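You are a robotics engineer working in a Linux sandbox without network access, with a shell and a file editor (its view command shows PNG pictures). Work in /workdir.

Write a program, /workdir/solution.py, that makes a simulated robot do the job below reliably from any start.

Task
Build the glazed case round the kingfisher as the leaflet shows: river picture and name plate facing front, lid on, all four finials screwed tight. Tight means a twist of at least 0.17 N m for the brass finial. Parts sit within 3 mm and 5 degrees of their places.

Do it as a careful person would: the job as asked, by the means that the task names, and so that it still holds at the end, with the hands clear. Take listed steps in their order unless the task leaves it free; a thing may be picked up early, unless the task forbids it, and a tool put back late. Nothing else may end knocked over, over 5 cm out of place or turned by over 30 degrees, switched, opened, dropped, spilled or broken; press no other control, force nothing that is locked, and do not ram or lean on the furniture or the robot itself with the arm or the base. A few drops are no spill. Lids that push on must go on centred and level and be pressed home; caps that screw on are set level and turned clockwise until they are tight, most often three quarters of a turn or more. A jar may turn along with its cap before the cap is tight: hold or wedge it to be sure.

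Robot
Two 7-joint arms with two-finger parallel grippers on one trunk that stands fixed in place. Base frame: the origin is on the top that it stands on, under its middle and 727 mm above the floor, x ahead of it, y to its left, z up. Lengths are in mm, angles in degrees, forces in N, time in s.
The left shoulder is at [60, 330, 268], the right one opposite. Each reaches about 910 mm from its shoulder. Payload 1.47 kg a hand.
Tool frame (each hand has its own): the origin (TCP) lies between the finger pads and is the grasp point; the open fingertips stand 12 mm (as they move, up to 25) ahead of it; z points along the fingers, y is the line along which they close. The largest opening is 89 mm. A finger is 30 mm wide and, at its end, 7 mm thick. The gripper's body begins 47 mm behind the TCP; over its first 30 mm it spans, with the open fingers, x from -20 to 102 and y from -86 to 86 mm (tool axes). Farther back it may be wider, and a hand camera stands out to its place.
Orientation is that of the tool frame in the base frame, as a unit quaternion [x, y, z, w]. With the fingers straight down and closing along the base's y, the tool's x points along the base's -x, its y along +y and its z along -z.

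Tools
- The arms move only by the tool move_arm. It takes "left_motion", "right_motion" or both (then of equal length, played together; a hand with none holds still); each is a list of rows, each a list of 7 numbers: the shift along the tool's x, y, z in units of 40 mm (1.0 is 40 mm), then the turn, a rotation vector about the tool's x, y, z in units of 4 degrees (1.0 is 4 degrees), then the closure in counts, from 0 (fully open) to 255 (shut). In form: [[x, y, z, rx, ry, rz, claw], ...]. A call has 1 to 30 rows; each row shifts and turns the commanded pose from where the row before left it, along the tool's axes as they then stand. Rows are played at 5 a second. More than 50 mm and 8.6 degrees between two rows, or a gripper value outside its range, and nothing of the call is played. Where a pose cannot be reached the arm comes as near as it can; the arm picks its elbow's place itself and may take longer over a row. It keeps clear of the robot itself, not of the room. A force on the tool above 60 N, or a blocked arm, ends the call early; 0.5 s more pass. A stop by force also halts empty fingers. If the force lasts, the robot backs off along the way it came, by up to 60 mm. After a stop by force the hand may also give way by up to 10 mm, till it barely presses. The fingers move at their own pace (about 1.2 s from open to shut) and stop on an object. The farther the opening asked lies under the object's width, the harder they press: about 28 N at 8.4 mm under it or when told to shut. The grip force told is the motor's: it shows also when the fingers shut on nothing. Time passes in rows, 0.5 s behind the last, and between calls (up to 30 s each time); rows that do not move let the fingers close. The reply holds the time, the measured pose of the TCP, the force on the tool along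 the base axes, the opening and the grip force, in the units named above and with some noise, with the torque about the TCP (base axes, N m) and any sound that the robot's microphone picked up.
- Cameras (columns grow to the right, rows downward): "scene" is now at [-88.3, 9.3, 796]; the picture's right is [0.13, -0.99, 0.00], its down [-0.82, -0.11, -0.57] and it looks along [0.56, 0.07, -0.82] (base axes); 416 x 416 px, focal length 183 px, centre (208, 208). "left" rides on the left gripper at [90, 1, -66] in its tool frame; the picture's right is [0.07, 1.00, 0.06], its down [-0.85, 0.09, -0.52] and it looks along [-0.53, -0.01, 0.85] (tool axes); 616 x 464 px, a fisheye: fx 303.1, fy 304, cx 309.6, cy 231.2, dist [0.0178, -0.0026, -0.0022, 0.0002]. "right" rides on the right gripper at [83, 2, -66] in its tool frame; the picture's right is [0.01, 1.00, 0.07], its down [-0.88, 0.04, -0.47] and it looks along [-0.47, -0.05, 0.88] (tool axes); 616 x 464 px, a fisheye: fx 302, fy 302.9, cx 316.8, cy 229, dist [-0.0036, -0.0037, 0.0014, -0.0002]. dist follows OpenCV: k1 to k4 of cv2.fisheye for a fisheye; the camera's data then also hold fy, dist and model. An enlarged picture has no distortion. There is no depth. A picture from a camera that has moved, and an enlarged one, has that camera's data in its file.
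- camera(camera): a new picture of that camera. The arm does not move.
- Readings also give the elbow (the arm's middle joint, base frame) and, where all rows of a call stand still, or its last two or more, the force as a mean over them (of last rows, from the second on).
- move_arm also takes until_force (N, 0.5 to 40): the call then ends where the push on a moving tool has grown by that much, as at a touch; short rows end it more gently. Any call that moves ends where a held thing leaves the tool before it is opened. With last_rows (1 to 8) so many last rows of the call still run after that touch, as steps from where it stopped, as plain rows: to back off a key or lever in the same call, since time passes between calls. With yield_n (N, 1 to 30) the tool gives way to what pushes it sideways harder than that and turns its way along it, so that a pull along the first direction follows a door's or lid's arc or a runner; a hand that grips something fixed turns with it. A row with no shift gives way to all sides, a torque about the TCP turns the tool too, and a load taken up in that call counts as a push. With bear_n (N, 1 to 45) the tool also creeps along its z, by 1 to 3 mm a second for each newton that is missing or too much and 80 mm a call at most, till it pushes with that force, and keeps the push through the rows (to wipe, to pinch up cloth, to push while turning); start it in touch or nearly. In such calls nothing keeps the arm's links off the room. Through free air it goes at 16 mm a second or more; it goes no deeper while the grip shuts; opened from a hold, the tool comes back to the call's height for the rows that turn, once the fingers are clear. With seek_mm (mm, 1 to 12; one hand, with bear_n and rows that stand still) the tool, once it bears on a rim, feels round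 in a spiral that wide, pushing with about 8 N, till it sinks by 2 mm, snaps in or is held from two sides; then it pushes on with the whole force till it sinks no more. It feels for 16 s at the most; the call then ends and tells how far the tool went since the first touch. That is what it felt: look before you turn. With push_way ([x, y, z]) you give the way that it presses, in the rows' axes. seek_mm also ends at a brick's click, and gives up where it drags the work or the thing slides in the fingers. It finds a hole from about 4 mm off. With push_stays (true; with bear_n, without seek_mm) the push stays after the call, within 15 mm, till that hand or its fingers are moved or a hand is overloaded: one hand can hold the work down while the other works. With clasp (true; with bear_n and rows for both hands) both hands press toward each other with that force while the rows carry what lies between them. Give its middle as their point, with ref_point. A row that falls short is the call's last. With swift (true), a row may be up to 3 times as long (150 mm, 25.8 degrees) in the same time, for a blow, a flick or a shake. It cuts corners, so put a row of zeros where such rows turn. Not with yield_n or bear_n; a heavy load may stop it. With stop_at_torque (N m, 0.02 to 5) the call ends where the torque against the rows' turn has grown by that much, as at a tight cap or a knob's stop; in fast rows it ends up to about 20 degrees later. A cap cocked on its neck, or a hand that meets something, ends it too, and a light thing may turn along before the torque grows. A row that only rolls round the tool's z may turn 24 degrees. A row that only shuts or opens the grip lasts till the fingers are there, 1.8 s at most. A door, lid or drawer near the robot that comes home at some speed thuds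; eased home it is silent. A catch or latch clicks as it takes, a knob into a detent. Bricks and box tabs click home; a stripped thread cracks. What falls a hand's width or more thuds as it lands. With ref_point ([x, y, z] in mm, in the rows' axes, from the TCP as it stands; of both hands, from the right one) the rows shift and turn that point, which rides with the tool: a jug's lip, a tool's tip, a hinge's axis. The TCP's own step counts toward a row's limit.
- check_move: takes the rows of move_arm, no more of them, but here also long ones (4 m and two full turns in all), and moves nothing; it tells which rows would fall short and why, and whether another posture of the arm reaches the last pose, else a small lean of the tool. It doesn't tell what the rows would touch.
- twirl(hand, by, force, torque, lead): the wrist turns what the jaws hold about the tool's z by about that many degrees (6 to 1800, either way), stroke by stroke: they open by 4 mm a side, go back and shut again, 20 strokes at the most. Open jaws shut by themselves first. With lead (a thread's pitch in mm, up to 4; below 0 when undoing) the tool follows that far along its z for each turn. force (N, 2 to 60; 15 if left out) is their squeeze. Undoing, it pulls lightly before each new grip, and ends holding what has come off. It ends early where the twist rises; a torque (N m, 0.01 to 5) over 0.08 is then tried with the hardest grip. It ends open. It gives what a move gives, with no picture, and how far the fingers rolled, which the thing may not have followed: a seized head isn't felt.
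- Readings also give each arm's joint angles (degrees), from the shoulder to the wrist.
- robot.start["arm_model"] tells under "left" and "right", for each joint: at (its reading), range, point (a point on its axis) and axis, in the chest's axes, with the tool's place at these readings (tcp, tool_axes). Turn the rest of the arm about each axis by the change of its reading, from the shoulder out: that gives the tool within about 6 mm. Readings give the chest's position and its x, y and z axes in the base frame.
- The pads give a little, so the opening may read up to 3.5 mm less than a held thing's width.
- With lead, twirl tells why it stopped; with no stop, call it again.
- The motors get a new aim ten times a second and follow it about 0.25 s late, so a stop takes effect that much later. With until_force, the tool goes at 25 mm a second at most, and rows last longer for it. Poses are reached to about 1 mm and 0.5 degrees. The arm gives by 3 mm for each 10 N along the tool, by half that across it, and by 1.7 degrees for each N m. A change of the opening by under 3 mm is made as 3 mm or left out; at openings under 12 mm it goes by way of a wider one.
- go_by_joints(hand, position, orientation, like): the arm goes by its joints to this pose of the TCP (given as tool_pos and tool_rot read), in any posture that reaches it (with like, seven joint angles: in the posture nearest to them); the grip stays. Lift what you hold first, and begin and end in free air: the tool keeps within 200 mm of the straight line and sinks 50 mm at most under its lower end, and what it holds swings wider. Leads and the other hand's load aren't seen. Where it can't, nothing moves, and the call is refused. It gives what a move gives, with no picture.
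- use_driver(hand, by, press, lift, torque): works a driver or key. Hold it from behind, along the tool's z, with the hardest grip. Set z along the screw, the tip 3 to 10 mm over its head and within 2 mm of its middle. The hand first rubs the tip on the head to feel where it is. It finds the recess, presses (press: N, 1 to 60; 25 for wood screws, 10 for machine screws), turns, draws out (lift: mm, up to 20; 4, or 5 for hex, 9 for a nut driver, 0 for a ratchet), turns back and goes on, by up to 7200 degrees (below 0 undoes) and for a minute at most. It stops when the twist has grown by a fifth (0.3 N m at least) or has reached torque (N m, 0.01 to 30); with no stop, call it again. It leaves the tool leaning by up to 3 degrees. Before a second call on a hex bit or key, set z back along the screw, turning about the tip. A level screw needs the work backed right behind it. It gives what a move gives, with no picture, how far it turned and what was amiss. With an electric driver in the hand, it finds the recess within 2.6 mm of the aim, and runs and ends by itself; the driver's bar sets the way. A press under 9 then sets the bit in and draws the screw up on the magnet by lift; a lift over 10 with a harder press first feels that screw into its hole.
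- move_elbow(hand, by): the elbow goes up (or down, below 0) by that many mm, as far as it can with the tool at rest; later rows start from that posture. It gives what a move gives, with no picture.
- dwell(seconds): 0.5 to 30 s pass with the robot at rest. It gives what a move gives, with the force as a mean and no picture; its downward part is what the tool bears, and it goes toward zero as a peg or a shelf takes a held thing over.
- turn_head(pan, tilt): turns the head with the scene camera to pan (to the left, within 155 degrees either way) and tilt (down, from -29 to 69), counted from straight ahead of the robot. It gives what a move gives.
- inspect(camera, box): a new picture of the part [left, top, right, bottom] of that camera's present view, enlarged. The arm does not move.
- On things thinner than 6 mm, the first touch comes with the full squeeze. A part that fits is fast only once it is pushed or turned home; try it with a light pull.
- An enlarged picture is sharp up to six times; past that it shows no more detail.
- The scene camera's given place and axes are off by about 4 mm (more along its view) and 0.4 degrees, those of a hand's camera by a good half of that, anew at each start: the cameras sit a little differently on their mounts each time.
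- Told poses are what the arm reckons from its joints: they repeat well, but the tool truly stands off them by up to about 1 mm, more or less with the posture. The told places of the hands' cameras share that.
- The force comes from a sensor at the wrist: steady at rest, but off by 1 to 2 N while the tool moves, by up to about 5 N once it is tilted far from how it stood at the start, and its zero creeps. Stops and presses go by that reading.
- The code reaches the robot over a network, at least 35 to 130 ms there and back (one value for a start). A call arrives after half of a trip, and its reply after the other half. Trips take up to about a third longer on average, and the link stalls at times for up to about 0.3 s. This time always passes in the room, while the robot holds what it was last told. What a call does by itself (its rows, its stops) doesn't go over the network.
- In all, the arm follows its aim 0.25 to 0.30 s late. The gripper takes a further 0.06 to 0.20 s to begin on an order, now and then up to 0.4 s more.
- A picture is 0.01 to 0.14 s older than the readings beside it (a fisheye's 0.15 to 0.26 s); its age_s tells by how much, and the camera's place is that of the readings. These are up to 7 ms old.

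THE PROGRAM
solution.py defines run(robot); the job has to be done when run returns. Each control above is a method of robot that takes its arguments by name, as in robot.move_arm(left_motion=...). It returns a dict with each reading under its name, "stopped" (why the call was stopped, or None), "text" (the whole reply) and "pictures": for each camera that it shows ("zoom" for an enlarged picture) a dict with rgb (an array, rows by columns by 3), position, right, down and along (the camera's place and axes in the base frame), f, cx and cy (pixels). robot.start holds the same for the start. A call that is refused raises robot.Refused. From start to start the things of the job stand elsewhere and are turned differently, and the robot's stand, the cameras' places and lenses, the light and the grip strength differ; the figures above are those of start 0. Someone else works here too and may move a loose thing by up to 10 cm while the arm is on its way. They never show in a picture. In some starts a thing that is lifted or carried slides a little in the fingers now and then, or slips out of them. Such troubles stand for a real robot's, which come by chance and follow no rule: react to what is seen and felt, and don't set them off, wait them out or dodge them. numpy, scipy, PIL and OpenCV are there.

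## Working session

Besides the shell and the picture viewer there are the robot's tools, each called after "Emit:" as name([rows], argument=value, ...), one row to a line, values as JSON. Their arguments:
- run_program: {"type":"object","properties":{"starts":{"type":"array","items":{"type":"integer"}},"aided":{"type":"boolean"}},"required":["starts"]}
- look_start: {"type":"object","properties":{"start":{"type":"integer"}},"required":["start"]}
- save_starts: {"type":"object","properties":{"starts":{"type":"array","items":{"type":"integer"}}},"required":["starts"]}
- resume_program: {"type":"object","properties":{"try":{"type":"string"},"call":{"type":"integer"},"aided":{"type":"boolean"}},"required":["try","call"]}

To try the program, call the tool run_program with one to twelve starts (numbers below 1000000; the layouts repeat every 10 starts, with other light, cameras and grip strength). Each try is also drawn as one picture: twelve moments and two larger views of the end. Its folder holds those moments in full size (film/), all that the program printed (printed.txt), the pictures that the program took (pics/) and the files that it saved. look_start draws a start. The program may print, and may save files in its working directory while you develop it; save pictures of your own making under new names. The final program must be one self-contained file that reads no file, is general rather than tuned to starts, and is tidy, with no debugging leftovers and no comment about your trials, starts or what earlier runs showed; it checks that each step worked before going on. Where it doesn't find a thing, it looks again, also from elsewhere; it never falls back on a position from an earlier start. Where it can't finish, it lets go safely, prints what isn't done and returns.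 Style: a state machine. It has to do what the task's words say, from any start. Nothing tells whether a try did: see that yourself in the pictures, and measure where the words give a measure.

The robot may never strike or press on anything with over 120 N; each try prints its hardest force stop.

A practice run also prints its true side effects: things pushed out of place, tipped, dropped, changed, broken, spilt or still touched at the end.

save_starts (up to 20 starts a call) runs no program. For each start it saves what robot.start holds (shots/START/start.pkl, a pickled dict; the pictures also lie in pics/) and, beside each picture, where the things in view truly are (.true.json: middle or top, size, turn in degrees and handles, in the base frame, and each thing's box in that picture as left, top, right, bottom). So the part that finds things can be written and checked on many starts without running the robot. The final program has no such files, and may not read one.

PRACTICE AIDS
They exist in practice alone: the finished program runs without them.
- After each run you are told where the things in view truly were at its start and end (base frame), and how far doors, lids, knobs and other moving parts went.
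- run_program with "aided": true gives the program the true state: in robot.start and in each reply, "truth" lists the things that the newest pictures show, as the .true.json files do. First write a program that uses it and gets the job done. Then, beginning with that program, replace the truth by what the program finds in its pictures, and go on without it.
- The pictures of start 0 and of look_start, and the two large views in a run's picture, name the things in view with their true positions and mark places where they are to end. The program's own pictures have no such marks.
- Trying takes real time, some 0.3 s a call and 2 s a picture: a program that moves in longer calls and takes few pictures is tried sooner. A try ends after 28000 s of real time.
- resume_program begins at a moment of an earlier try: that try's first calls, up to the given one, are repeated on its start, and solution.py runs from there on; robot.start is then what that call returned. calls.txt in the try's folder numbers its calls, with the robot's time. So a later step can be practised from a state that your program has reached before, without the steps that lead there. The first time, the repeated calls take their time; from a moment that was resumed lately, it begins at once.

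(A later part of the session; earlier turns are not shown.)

```bash
cd /workdir/runs/009_start7; grep -v ^goj printed.txt | sed 's/the force on the tool changed.*/FORCE/; s/  */ /g' | cut -c1-400 | awk '/=====/{n=0} {n++; if (n==1||n>3) print}'
```

```text
===== pillar0
grip0 t 12.1 r3 P [-171.9 -55.4 90. ] err [ 0.1 -0.2 0. ] F [-0.1 0.1 0.2] M [0. 0. 0.] w 20.4 27.3 | 
line t 14.1 r7 P [-171.1 -54.9 115.7] err [0.9 0.3 0.7] F [0.4 0.1 0.1] M [-0.1 0.4 0. ] w 20.4 27.6 | 
line t 15.7 r3 P [-172.8 -55. 294.9] err [-0.8 0.2 -0.7] F [-0.1 0.4 -0.4] M [-0.6 -0.2 0. ] w 20.4 27.7 | 
line t 18.8 r5 P [ 78.9 -47.8 265.7] err [-0. 0.5 0.2] F [ 0.2 -0.2 -0.2] M [0.3 0.4 0. ] w 20.4 28.1 | 
line t 26.0 r22 P [ 79.1 -48.1 120.4] err [0.2 0.1 3.9] F [ 0. -0.1 0.9] M [0.1 0.6 0.1] w 20.4 27.9 | stopped in row 30 (right hand): FORCE
grip32.4 t 27.4 r5 P [ 79.2 -48. 120.3] err [ 0.1 0.1 -0.1] F [0. 0. 0.2] M [-0. 0.1 0.1] w 32.4 0.0 | 
line t 28.8 r1 P [ 78.5 -47.9 210.4] err [-0.6 0.2 -0.2] F [-0.1 0.1 -0.1] M [-0.2 -0.1 0. ] w 32.9 0.0 | 
 TRUE case plinth [ 0.6 -7.1 51. ] -0.20000000000000284 0 [-35.2 136.8]
 TRUE grooved pillar [ 80.4 -48.4 58. ] -180.2 0 [ -4.2 120.8]
 TRUE grooved pillar [-215. -65.2 28. ] 54.8 0 [-35.2 89.8]
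 TRUE grooved pillar [-186.1 -5.4 28. ] -169.2 0 [-35.2 89.8]
 TRUE grooved pillar [-231.5 3.8 28. ] -28.200000000000003 0 [-35.2 89.8]
===== pillar1
grip0 t 35.9 r3 P [-215.4 -64.3 89.7] err [ 0.1 -0. -0.3] F [0.1 0.1 0.2] M [-0.4 0.1 0. ] w 20.4 28.2 | 
line t 37.5 r3 P [-215.8 -64.2 115.2] err [-0.3 0.1 0.2] F [-0.3 -0. -0.3] M [ 0.1 -0.4 0. ] w 20.4 27.6 | 
line t 38.9 r3 P [-215.8 -64.7 240.5] err [ -0.3 -0.4 -55.1] F [ 0.1 0.2 -0.4] M [-0.5 0.2 0. ] w 0.0 22.5 | stopped in row 4 (right hand): the held thing left the tool; the commanded pose is now the measured one
line t 42.3 r8 P [ 79. 48.3 265. ] err [ 0.1 0. -0.5] F [-0.1 -0.1 0.7] M [ 0.1 -0.1 0. ] w 0.0 22.8 | 
line t 47.5 r7 P [ 78.9 48.3 161. ] err [-0. 0.1 44.5] F [-0.2 -0.1 0.9] M [-0. 0.1 0. ] w 0.0 22.9 | stopped in row 23 (right hand): FORCE
grip32.4 t 48.9 r2 P [ 78.9 48.3 160.9] err [ 0. 0. -0.1] F [0.3 0. 0.1] M [-0. 0.6 0. ] w 31.9 0.1 | 
line t 49.9 r1 P [ 78.2 48.5 211. ] err [-0.6 0.2 0.4] F [-0.1 -0.1 0. ] M [ 0.1 -0.1 0. ] w 31.9 0.1 | 
 TRUE case plinth [ 0.6 -7.1 51. ] -0.20000000000000284 0 [-35.2 136.8]
 TRUE grooved pillar [ 80.4 -48.4 58. ] -180.2 0 [ -4.2 120.8]
 TRUE grooved pillar [-215.7 -66. 28. ] 56.8 0 [-35.2 89.8]
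 TRUE grooved pillar [-186.1 -5.4 28. ] -169.2 0 [-35.2 89.8]
 TRUE grooved pillar [-231.5 3.8 28. ] -28.200000000000003 0 [-35.2 89.8]
===== pillar2
grip0 t 56.9 r3 P [-186.5 -6.4 90.2] err [-0.1 -0. 0.2] F [0.1 0. 0.5] M [-0.1 0.4 0. ] w 20.4 27.9 | 
line t 58.6 r3 P [-186.4 -6.3 115.3] err [0. 0.1 0.3] F [-0.4 -0.3 -0.3] M [ 0.3 -0.7 0. ] w 20.4 27.5 | 
line t 60.2 r2 P [-187.2 -6.4 295.8] err [-0.8 0. 0.2] F [-0.7 -0.6 0.2] M [ 0.7 -1. 0. ] w 20.4 27.8 | 
line t 62.6 r4 P [-78.7 48.7 265. ] err [ 0.2 0.4 -0.5] F [ 0. -0.4 0.4] M [0.6 0.1 0. ] w 20.4 27.6 | 
line t 69.4 r13 P [-78.7 48.4 120.9] err [0.2 0.2 4.4] F [-0.1 -0.3 0.7] M [0.4 0.1 0. ] w 20.4 28.1 | stopped in row 30 (right hand): FORCE
grip32.4 t 70.9 r4 P [-78.7 48.4 120.8] err [ 0. 0. -0.1] F [-0.1 -0.5 0.4] M [ 0.6 -0.1 0. ] w 32.9 0.0 | 
line t 72.1 r2 P [-79. 48.3 210.9] err [-0.3 -0.1 0.3] F [-0.1 0.1 0. ] M [-0.2 -0.1 0. ] w 32.4 0.1 | 
 TRUE case plinth [ 0.6 -7.1 51. ] -0.20000000000000284 0 [-35.2 136.8]
 TRUE grooved pillar [ 80.4 -48.4 58. ] -180.2 0 [ -4.2 120.8]
 TRUE grooved pillar [-215.7 -66. 28. ] 56.8 0 [-35.2 89.8]
 TRUE grooved pillar [-79.4 48.4 58. ] -180.2 0 [ -4.2 120.8]
 TRUE grooved pillar [-231.5 3.8 28. ] -28.200000000000003 0 [-35.2 89.8]
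===== pillar3
grip0 t 78.4 r3 P [-230.7 3.5 89.9] err [-0.2 -0. -0.1] F [ 0.1 -0.4 0.5] M [-0. 0.1 0. ] w 20.4 27.9 | 
line t 80.0 r5 P [-230.7 3.7 115.2] err [-0.2 0.2 0.2] F [ 0.1 -0.2 -0.4] M [0.2 0.1 0. ] w 20.4 28.2 | 
line t 81.6 r3 P [-231.4 3.8 295.3] err [-0.9 0.3 -0.3] F [ 0.1 0.3 -0.4] M [-0.6 0.3 0. ] w 20.4 28.3 | 
line t 85.7 r6 P [-78.7 -48.4 265.2] err [ 0.2 -0.2 -0.3] F [0.2 0.4 0.3] M [-0.7 0.3 0.1] w 20.4 27.7 | 
line t 86.9 r3 P [-78.7 -48.3 262.3] err [ 0.2 -0. 145.8] F [-0.4 -0. 0.8] M [0.1 0. 0. ] w 20.4 27.5 | stopped in row 3 (right hand): FORCE
grip32.4 t 88.2 r3 P [-78.7 -48.3 262.2] err [ 0. 0. -0.1] F [-0.1 -0.1 0.3] M [ 0.1 -0.2 0. ] w 32.9 0.1 | heard: thud
line t 89.2 r3 P [-78.9 -48.3 210.7] err [-0.2 -0.1 0.1] F [0.1 0. 0.7] M [-0.1 0.2 0.1] w 32.9 0.2 | 
 TRUE case plinth [ 0.6 -7.1 51. ] -0.20000000000000284 0 [-35.2 136.8]
 TRUE grooved pillar [ 80.4 -48.4 58. ] -180.2 0 [ -4.2 120.8]
 TRUE grooved pillar [-215.7 -66. 28. ] 56.8 0 [-35.2 89.8]
 TRUE grooved pillar [-79.4 48.4 58. ] -180.2 0 [ -4.2 120.8]
 TRUE grooved pillar [-131.6 -62.7 -25. ] 99.8 90 [-35.2 -15.2]
===== backdrop
grip0 t 96.4 r3 P [-194.9 82.9 93.7] err [ 0.1 -0.1 -0.3] F [-0.1 -0. 0.2] M [-0.4 -0.1 0. ] w 2.9 24.3 | 
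line t 98.4 r5 P [-195.4 83. 118.9] err [-0.4 -0. -0.1] F [-0.1 -0. -0.6] M [-0.1 -0.1 0. ] w 2.9 25.0 | 
line t 99.8 r2 P [-194.9 83.3 295.2] err [ 0.1 0.3 -0.4] F [ 0. -0.3 -0.3] M [0.2 0.1 0. ] w 2.9 24.9 | 
line t 104.1 r7 P [ -0.1 48.9 248.2] err [-0.1 0.6 0.2] F [-0.1 -0. -0.1] M [-0.1 -0.1 0.1] w 2.9 25.0 | 
line t 110.7 r15 P [ 0.8 48.7 123.8] err [0.8 0.4 2.8] F [-0.2 -0.4 1. ] M [0.3 2.2 0.1] w 2.9 24.6 | stopped in row 26 (right hand): FORCE
grip15 t 112.3 r6 P [ 0.4 48.5 123.7] err [-0.4 -0.1 -0.1] F [ 0.2 -0.4 -0.1] M [0.4 0.4 0.1] w 14.9 0.0 | 
line t 113.5 r3 P [ -0.5 48.7 210.6] err [-1.3 0.1 0. ] F [-0. 0.1 0.3] M [-0.4 0.1 0.1] w 14.9 0.0 | 
 TRUE case plinth [ 0.6 -7.1 51. ] -0.20000000000000284 0 [-35.2 136.8]
 TRUE painted backdrop [ 1.2 49.5 60. ] -0.20000000000000284 0 [ -0.2 119.8]
===== narrow0
grip0 t 120.4 r4 P [-339.6 8.6 93.7] err [-0.3 0.3 -0.3] F [ 0. -0.3 0.4] M [ 0.1 -0.1 0. ] w 2.9 24.9 | 
line t 122.4 r7 P [-339.4 8.2 119.1] err [-0.1 -0.1 0.1] F [0.2 0.2 0. ] M [-0.4 0.3 0.1] w 2.9 25.1 | 
line t 123.8 r3 P [-339.6 8.3 295.2] err [-0.3 -0. -0.4] F [-0.1 -0.2 -0.3] M [ 0.2 -0.1 0.1] w 2.9 24.7 | 
line t 127.6 r7 P [ 79.3 0.1 248.5] err [0.4 0.1 0.5] F [ 0.3 -0.1 -0.4] M [-0. 0.6 0.1] w 2.9 24.6 | 
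line t 133.9 r21 P [ 79.6 -0.2 130.9] err [ 0.7 -0.2 9.9] F [-0.5 -0.2 0.8] M [ 0.1 -0.1 0.2] w 2.9 24.9 | stopped in row 26 (right hand): FORCE
grip15 t 135.3 r5 P [ 78.7 0.5 130.7] err [-0.9 0.8 -0.2] F [ 0.1 -0.2 0.3] M [0.4 0.2 0.1] w 14.9 0.0 | 
line t 136.6 r3 P [ 78.8 0.3 210.5] err [-0.8 0.5 -0.1] F [ 0.1 -0.6 -0.3] M [0.7 0.2 0.1] w 14.9 0.0 | 
 TRUE case plinth [ 0.6 -7.1 51. ] -0.20000000000000284 0 [-35.2 136.8]
 TRUE narrow pane [-338. 86.5 29. ] -0.20000000000000284 4 [-30.2 88.8]
 TRUE narrow pane [78.3 1.1 60. ] 89.8 0 [ -0.2 119.8]
===== narrow1
grip0 t 143.8 r4 P [-339.1 83. 112.7] err [-0.1 -0.1 0. ] F [ 0.1 -0.2 0.3] M [0.2 0.1 0. ] w 0.0 22.0 | 
line t 144.8 r3 P [-339.5 82.3 119. ] err [-0.2 -0.2 0. ] F [-0.3 -0.1 0.2] M [ 0.2 -0.4 0.1] w 0.0 22.6 | 
line t 146.2 r4 P [-340.2 81.5 295.9] err [-0.9 -1. 0.3] F [ 0.3 0.1 -0.6] M [-0.2 0.4 0. ] w 0.0 22.3 | 
line t 150.5 r5 P [-78.8 -0.1 247.5] err [ 0.1 -0.1 -0.5] F [-0.6 -0.3 0. ] M [ 0.4 -0.6 0.1] w 0.0 22.9 | 
line t 156.3 r6 P [-78.4 -0. 120.4] err [ 0.5 -0. -0.6] F [-0.7 -0.2 0.2] M [ 0.1 -1.1 0.1] w 0.0 22.6 | 
grip15 t 157.5 r1 P [-78.4 -0.1 120.3] err [ 0.5 -0.1 -0.7] F [-0.5 -0.4 0.2] M [ 0.5 -0.6 0.1] w 14.9 0.1 | 
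line t 158.8 r1 P [-79.6 -0.2 210.3] err [-0.7 -0.2 -0.3] F [ 0.1 -0.2 0.1] M [0.3 0.1 0. ] w 14.9 0.1 | 
 TRUE case plinth [ 0.6 -7.1 51. ] -0.20000000000000284 0 [-35.2 136.8]
 TRUE narrow pane [-336.6 82.3 29. ] -0.20000000000000284 0 [-30.2 88.8]
 TRUE narrow pane [78.3 1.1 60. ] 89.8 0 [ -0.2 119.8]
===== wide
grip0 t 166.8 r5 P [-231.9 152.1 93.8] err [ 0.1 0.1 -0.2] F [-0.1 -0.4 -0.1] M [ 0. -0.3 0. ] w 2.9 24.4 | 
line t 168.7 r6 P [-232.1 152.4 118.8] err [-0.1 0.4 -0.2] F [-0.1 0.1 -0.5] M [-0.3 -0.1 0.1] w 2.9 24.6 | 
line t 170.2 r3 P [-232. 152. 295.6] err [ 0. -0. 0.] F [ 0.2 0.2 -1. ] M [-0.4 0.4 0. ] w 2.9 24.7 | 
line t 173.0 r5 P [ -0.4 -48. 248.5] err [-0.4 0.3 0.5] F [-0.1 -0. -0.5] M [-0.1 -0.3 0.1] w 2.9 25.0 | 
line t 179.4 r14 P [ 0.5 -48.2 124.7] err [0.5 0.1 3.7] F [-0.6 -0.3 0.4] M [ 0.4 -0.6 0.1] w 2.9 24.4 | stopped in row 26 (right hand): FORCE
grip15 t 181.0 r6 P [ 0.5 -48.2 124.6] err [ 0. 0. -0.1] F [-0.3 -0. -0.1] M [-0.1 -0.5 0.1] w 14.9 0.1 | 
line t 182.2 r3 P [ -0.2 -48.5 210.3] err [-0.8 -0.4 -0.3] F [-0.1 -0.4 -0.4] M [ 0.5 -0.1 0. ] w 14.9 0.1 | 
 TRUE case plinth [ 0.6 -7.1 51. ] -0.20000000000000284 0 [-35.2 136.8]
 TRUE wide pane [ 0.5 -48.8 60. ] -0.20000000000000284 0 [ -0.2 119.8]
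===== lid
grip0 t 191.9 r3 P [250. 121. 9.8] err [-0.1 -0. -0.2] F [-0.9 0.4 -0.2] M [ 0.4 -0.6 -0.1] w 22.1 27.7 | 
line t 193.9 r5 P [250.1 121. 34.5] err [-0. -0.1 -0.5] F [-0.8 -0.1 -1.7] M [ 0.1 -0.9 0. ] w 22.1 27.3 | 
line t 195.7 r2 P [250. 120.9 221. ] err [-0.1 -0.2 0. ] F [-0.6 0.2 -1.7] M [-0.3 -0.9 -0.1] w 22.1 27.8 | 
line t 199.7 r5 P [ 0.2 0. 181.7] err [0.2 0. 0.7] F [-0.6 0.4 -1.6] M [-0.8 -0.6 -0.1] w 22.1 27.6 | 
line t 201.7 r4 P [ 0.2 -0.3 158. ] err [ 0.2 -0.3 2. ] F [-0.8 0.6 2.1] M [ 0.4 -0.9 -0.2] w 22.1 27.6 | 
grip32.5 t 203.2 r5 P [ 0.3 -0.6 155.9] err [ 0.3 -0.6 -0.1] F [-0.8 0.2 -0.4] M [-0.4 -1.1 -0.1] w 32.4 0.1 | 
line t 204.3 r1 P [ -0.1 0.6 211.3] err [-0.1 0.6 0.3] F [-0.6 0.3 -0.5] M [-0.6 -0.9 0. ] w 32.4 0.0 | 
 TRUE case plinth [ 0.6 -7.1 51. ] -0.20000000000000284 0 [-35.2 136.8]
 TRUE case lid [ 1.2 -0.7 136. ] -0.20000000000000284 0 [120.8 149.8]
===== finial0
grip0 t 212.6 r3 P [173.8 9. -7.2] err [-0.1 -0.3 0.5] F [-0.8 0.1 -0.2] M [-0.2 -1.1 0. ] w 23.5 27.8 | 
line t 213.9 r4 P [173.4 9.1 -2.2] err [-0.5 -0.2 0.5] F [-0.9 0.6 -1.2] M [-1.1 -1.1 0. ] w 23.5 27.8 | 
line t 215.5 r2 P [173.5 10.2 220.6] err [-0.4 0.9 -0.4] F [-1.1 -0. -1.5] M [ 0. -1.6 -0.1] w 23.5 28.4 | 
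line t 218.3 r4 P [-78.8 -48.1 168.2] err [0.1 0.1 0.2] F [-0.8 -0. -0.8] M [-0.1 -1.1 0. ] w 23.5 28.0 | 
line t 220.1 r6 P [-79. -48.5 161.1] err [-0.1 -0.2 10.1] F [-0.9 0.6 -0.4] M [-0.6 -1.1 0.2] w 23.3 28.0 | stopped in row 4 (left hand): FORCE
twirl t 261.2 r120 P [-78. -48.6 158.8] err [ 1. -0.1 -2.3] F [-0.9 0.1 -0.6] M [-0.3 -1.2 0. ] w 35.3 0.1 | fingers rolled: 720.0 / strokes: 5
None
twirl t 310.6 r130 P [-78.6 -48.8 156.9] err [ 0.4 -0.3 -4.2] F [-0.7 0.1 -0.2] M [-0.3 -0.9 0. ] w 35.3 0.0 | fingers rolled: 720.0 / strokes: 5
None
twirl t 362.2 r136 P [-78.3 -48.7 156. ] err [ 0.8 -0.2 -5.1] F [-0.6 -0.1 -0.7] M [ 0.1 -0.6 -0.1] w 35.3 0.1 | fingers rolled: 720.0 / strokes: 6
None
line t 363.6 r3 P [-77.3 -48.2 211.1] err [0.9 0.5 0.1] F [-0.6 0.1 -0.7] M [ 0. -0.7 -0.1] w 35.3 0.0 | 
 TRUE case plinth [-0.1 -7.8 51. ] -0.20000000000000284 0 [-35.2 136.8]
 TRUE case lid [ 1.2 -0.7 136. ] -0.20000000000000284 0 [119.8 150.8]
 TRUE brass finial [-78.8 -48.5 141. ] 106.8 0 [127.8 153.8]
 TRUE brass finial [223.3 -3.2 -22. ] -54.2 0 [-35.2 -9.2]
===== finial1
grip0 t 372.8 r3 P [222.9 -2.8 -6.9] err [-0.3 -0. 0.8] F [-0.8 -0.1 -0.5] M [ 0. -0.7 0. ] w 24.0 27.7 | 
line t 373.6 r2 P [222.7 -2.7 -2. ] err [-0.5 0.1 0.7] F [-0.3 0.3 -1.5] M [-0.4 -0.3 0. ] w 24.0 27.8 | 
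line t 376.0 r3 P [223.1 -2.5 220.7] err [-0.1 0.3 -0.3] F [-0.4 0.2 -1. ] M [-0.3 -0.4 0. ] w 24.0 27.8 | 
line t 378.6 r4 P [ 78.7 -48.8 167.9] err [-0.2 -0.6 -0.1] F [-0.5 -0.1 -0.8] M [ 0.1 -0.5 0. ] w 24.0 27.8 | 
line t 380.0 r4 P [ 78.6 -48.5 161.3] err [-0.3 -0.2 10.3] F [-0.6 0.1 -0.3] M [-0.3 -0.9 0. ] w 24.0 28.1 | stopped in row 4 (left hand): FORCE
twirl t 421.6 r90 P [ 79.4 -49. 159.3] err [ 0.8 -0.5 -2. ] F [-0.4 -0. -0.6] M [-0.1 -0.6 0. ] w 36.0 0.1 | fingers rolled: 720.0 / strokes: 5
None
twirl t 472.2 r106 P [ 80.1 -48.8 157.7] err [ 1.5 -0.3 -3.6] F [-0.5 -0.1 -0.5] M [ 0.1 -0.6 -0.1] w 36.0 0.0 | fingers rolled: 720.0 / strokes: 5
None
twirl t 530.4 r128 P [ 80.2 -48.9 156.2] err [ 1.6 -0.4 -5.1] F [-0.5 0.1 -0.4] M [-0.1 -0.6 0. ] w 36.0 0.1 | fingers rolled: 650.0 / strokes: 6 / stopped: the twist at the wrist rose to the torque asked for
the twist at the wrist rose to the torque asked for
line t 531.8 r2 P [ 79.6 -48.7 211.1] err [-0.6 0.1 0.1] F [-0.6 -0. -0.9] M [-0.1 -0.8 0. ] w 36.0 0.0 | 
 TRUE case plinth [ 0.6 -8.5 51. ] -0.20000000000000284 0 [-35.2 136.8]
 TRUE case lid [ 1.2 -0.7 136. ] -0.20000000000000284 0 [119.8 150.8]
 TRUE brass finial [-78. -49.2 141. ] 109.8 0 [127.8 153.8]
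 TRUE brass finial [ 79.7 -49.1 141. ] 12.799999999999997 0 [127.8 153.8]
```

```bash
cd /workdir && ls && ls dev runs && cat dev/base.py dev/kin.py dev/arm.py
```

```text
dev
lay.py
mont.py
pics
runs
shots
solution.py
start0
dev:
arm.py
base.py
cal0.py
cal7.pkl
e1.py
e2.py
e3.py
e4.py
e5.py
e6.py
kin.py
m1.py
m2.py
m3.py
meas.py
t.py

runs:
002_start1
003_start1
004_start1
005_start0
006_start7
007_start7
008_start7
009_start7
import numpy as np, cv2, pickle, json, time
from scipy.spatial.transform import Rotation as Rot
from PIL import Image

def down(yaw):
    """fingers down, tool x along base heading yaw (deg)"""
    a=np.radians(yaw); x=np.array([np.cos(a),np.sin(a),0]); z=np.array([0,0,-1.]); return np.c_[x,np.cross(z,x),z]
class Ex:
    def __init__(s,robot):
        s.r=robot; s.last=robot.start; s.claw={'left':0,'right':0}; s.n=0
        s.cam={}
        for h in('left','right'):
            if h in robot.start.get('pictures',{}):
                p=robot.start['pictures'][h]; P,R=s.pose(h)
                s.cam[h]=(R.T@(p['position']-P), R.T@np.c_[p['right'],p['down'],p['along']])
    def pose(s,h): return np.array(s.last[h+'_tool_pos']),Rot.from_quat(s.last[h+'_tool_rot']).as_matrix()
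    def rows(s,h,pos,R,claw=None,step=45,ang=8):
        P0,R0=s.pose(h)
        if R is None: R=R0
        if claw is None: claw=s.claw[h]
        rv=Rot.from_matrix(R0.T@R).as_rotvec()
        n=int(max(1,np.ceil(np.linalg.norm(pos-P0)/step),np.ceil(np.degrees(np.linalg.norm(rv))/ang)))
        out=[]
        for i in range(n):
            Ri=R0@Rot.from_rotvec(rv*i/n).as_matrix()
            out.append([float(v) for v in np.r_[Ri.T@(pos-P0)/n/40,np.degrees(rv)/n/4,claw]])
        return out
    def move(s,h,pos,R=None,claw=None,step=45,ang=8,**kw):
        rows=s.rows(h,np.array(pos,float),R,claw,step,ang)
        if claw is not None: s.claw[h]=claw
        for i in range(0,len(rows),30):
            s.last=s.r.move_arm(**{h+'_motion':rows[i:i+30]},**kw)
            if s.last['stopped']: print('STOP',s.last['stopped']); break
        P,_=s.pose(h); print('move',h,np.round(pos,1),'err',np.round(P-pos,1),'t',s.last['time'],'j',s.last[h+'_joint angles'])
        return s.last
    def save(s,name,res,key):
        p=res['pictures'][key]
        Image.fromarray(p['rgb']).save(name+'.png')
        pickle.dump((p,res.get('truth'),{k:v for k,v in s.last.items() if k not in('pictures','truth')}),open(name+'.pkl','wb'))
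        return p
    def pic(s,c,name): return s.save(name,s.r.camera(camera=c),c)
    def zoom(s,c,box,name): return s.save(name,s.r.inspect(camera=c,box=[int(b) for b in box]),'zoom')
    def campose(s,h):
        P,R=s.pose(h); return P+R@s.cam[h][0],R@s.cam[h][1]
def project(p,X):
    X=np.atleast_2d(np.array(X,float)); C=(X-p['position'])@np.c_[p['right'],p['down'],p['along']]
    if p.get('model')=='fisheye':
        r=np.hypot(C[:,0],C[:,1]); th=np.arctan2(r,C[:,2]); k=p['dist']
        td=th*(1+k[0]*th**2+k[1]*th**4+k[2]*th**6+k[3]*th**8); sc=td/np.maximum(r,1e-9)
    else: sc=1/C[:,2]
    return np.c_[p['cx']+p['f']*C[:,0]*sc,p['cy']+p.get('fy',p['f'])*C[:,1]*sc]
def things(res):
    T=res['truth']; return T['things'] if isinstance(T,dict) else T
def frame(robot):
    P=[t for t in things(robot.start) if t['name']=='case plinth'][0]
    yaw=P['yaw']; a=np.radians(yaw); R=np.array([[np.cos(a),-np.sin(a),0],[np.sin(a),np.cos(a),0],[0,0,1]]); O=np.array(P['centre'][:2]+[P['foot_top_z'][0]])
    return yaw,(lambda *p: O+R@np.array(p,float))
def tilt(R,d): return R@Rot.from_euler('y',d,degrees=True).as_matrix()
def zoomat(e,h,p,X,half,name):
    u=project(p,X)[0]; u=np.clip(u,[half,half],[616-half,464-half]); return e.zoom(h,[u[0]-half,u[1]-half,u[0]+half,u[1]+half],name)
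class Kin:
    def __init__(s,m,chest=(0,0,268.)):
        s.at=np.array(m['at']); s.rng=np.array(m['range']); s.pt=np.array(m['point'])+chest
        s.ax=np.array(m['axis']); s.ax/=np.linalg.norm(s.ax,axis=1)[:,None]
        s.tcp=np.array(m['tcp'])+chest; s.R0=np.array(m['tool_axes']).T
    def fk(s,q):
        R=np.eye(3);t=np.zeros(3);P=[];A=[]
        for i in range(7):
            P.append(R@s.pt[i]+t);A.append(R@s.ax[i])
            Ri=cv2.Rodrigues(s.ax[i]*np.radians(q[i]-s.at[i]))[0]
            t=t+R@(s.pt[i]-Ri@s.pt[i]);R=R@Ri
        return R@s.tcp+t,R@s.R0,np.array(P),np.array(A)
    def ik(s,pos,R,j3=0.):
        d=pos-s.pt[0]; h=np.degrees(np.arctan2(d[1],d[0])); sg=np.sign(s.ax[0][2])
        q=np.array([sg*h,10,j3,100,0,70,0.])
        _,R1,_,A=s.fk(q); q[6]=np.degrees(np.arctan2(np.cross(R1[:,0],R[:,0])@A[6],R1[:,0]@R[:,0]))
        idx=[0,1,3,4,5,6]
        for it in range(100):
            p,Rc,P,A=s.fk(q)
            e=np.r_[pos-p,200*Rot.from_matrix(R@Rc.T).as_rotvec()]
            if np.linalg.norm(e)<.05:break
            J=np.r_[np.cross(A,p-P).T,200*A.T][:,idx]
            dq=J.T@np.linalg.solve(J@J.T+25*np.eye(6),e); dq*=min(1,.3/np.abs(dq).max())
            q[idx]+=np.degrees(dq)
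        q=(q+179)%360-179
        ok=np.linalg.norm(e)<1 and (q>s.rng[:,0]).all() and (q<s.rng[:,1]).all()
        return q,ok
def goj(e,h,pos,R,j3=0):
    if not hasattr(e,'kin'): e.kin={k:Kin(v) for k,v in e.r.start['arm_model'].items()}
    q,ok=e.kin[h].ik(np.array(pos,float),R,j3)
    t0=e.last['time']
    try:
        e.last=e.r.go_by_joints(hand=h,position=[float(v) for v in pos],orientation=[float(v) for v in Rot.from_matrix(R).as_quat()],like=[float(v) for v in q])
    except e.r.Refused as x:
        print('REFUSED',h,np.round(pos),ok,np.round(q),x); return False
    P,Rc=e.pose(h)
    print('goj',h,np.round(pos),ok,np.round(q),np.round(e.last[h+'_joint angles']),'err',np.round(P-pos,1),np.round(np.degrees(Rot.from_matrix(R@Rc.T).as_rotvec()),2),'dt %.1f'%(e.last['time']-t0),e.last['stopped'])
    return True
def aim(e,h,target,R,dist,ang=22):
    c=e.cam[h][0]; a=np.radians(ang)
    return np.array(target)-R@(c+dist*np.array([-np.sin(a),0,np.cos(a)]))
np.set_printoptions(precision=1,suppress=True,linewidth=170)
S=.928
OR={'left':np.array([439.66,34.66,39.0]),'right':np.array([439.05,34.05,39.4])}; YAW=44.2
F=Rot.from_euler('z',YAW,degrees=True).as_matrix(); UP=np.array([0,0,1.])
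SKIP=('time:','left_','right_','chest','head','left joints','right joints')
class A:
    def __init__(s,e,h):
        s.e=e;s.h=h;s.cp,s.cR=e.pose(h);s.w=e.last[h+'_width'] if e.last[h+'_finger_force']<5 else 0
    def W(s,*p): return OR[s.h]+S*F@np.array(p,float)
    def rep(s,tag):
        l=s.e.last;P,R=s.e.pose(s.h);h=s.h
        now=time.time(); dt=now-getattr(s.e,'clock',now); s.e.clock=now
        print(tag,'t',l['time'],'r%.0f'%dt,'P',F.T@(P-OR[h]),'err',F.T@(P-s.cp),'F',F.T@l[h+'_ft_force'],'M',10*F.T@l[h+'_moment'],'w',l[h+'_width'],l[h+'_finger_force'],'|',' / '.join(x for x in l['text'].split('\n') if not x.startswith(SKIP)))
    def swing(s,pos,R):
        if goj(s.e,s.h,pos,R): s.cp,s.cR=np.array(pos,float),R
    def play(s,rows,tag='',**kw):
        s.e.last=s.e.r.move_arm(**{s.h+'_motion':[[float(v) for v in r]+[float(np.clip(255*(1-s.w/88.9),0,255))] for r in rows]},**kw)
        s.rep(tag)
        if s.e.last['stopped'] or 'bear_n' in kw or 'yield_n' in kw: s.cp,s.cR=s.e.pose(s.h)
    def line(s,pos,R=None,step=30,tag='line',still=0,**kw):
        R=s.cR if R is None else R; rv=Rot.from_matrix(s.cR.T@R).as_rotvec(); d=pos-s.cp
        n=int(min(30-still,max(1,np.ceil(np.linalg.norm(d)/step),np.ceil(np.degrees(np.linalg.norm(rv))/7))))
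        rows=[np.r_[(s.cR@Rot.from_rotvec(rv*i/n).as_matrix()).T@d/n/40,np.degrees(rv)/n/4] for i in range(n)]+[np.zeros(6)]*still
        s.cp,s.cR=np.array(pos,float),R; s.play(rows,tag,**kw)
    def grip(s,w): s.w=w; s.play([np.zeros(6)],'grip%g'%w)
    def hold(s,n=3,tag='hold',**kw): s.play([np.zeros(6)]*n,tag,**kw)
    def z(s,name,box=(200,190,420,410)): s.e.zoom(s.h,box,name)
    def at(s,X,half,name):
        p=dict(s.e.r.start['pictures'][s.h]); C,M=s.e.campose(s.h); p.update(position=C,right=M[:,0],down=M[:,1],along=M[:,2]); zoomat(s.e,s.h,p,X,half,name)
def truth(e,*names):
    for t in things(e.r.camera(camera='scene')):
        if any(n in t['name'] for n in names): print('   TRUE',t['name'],F.T@(t['centre']-OR['left']),t['yaw']-YAW,t['tilt'],np.array(t['foot_top_z'])-39.2)
```

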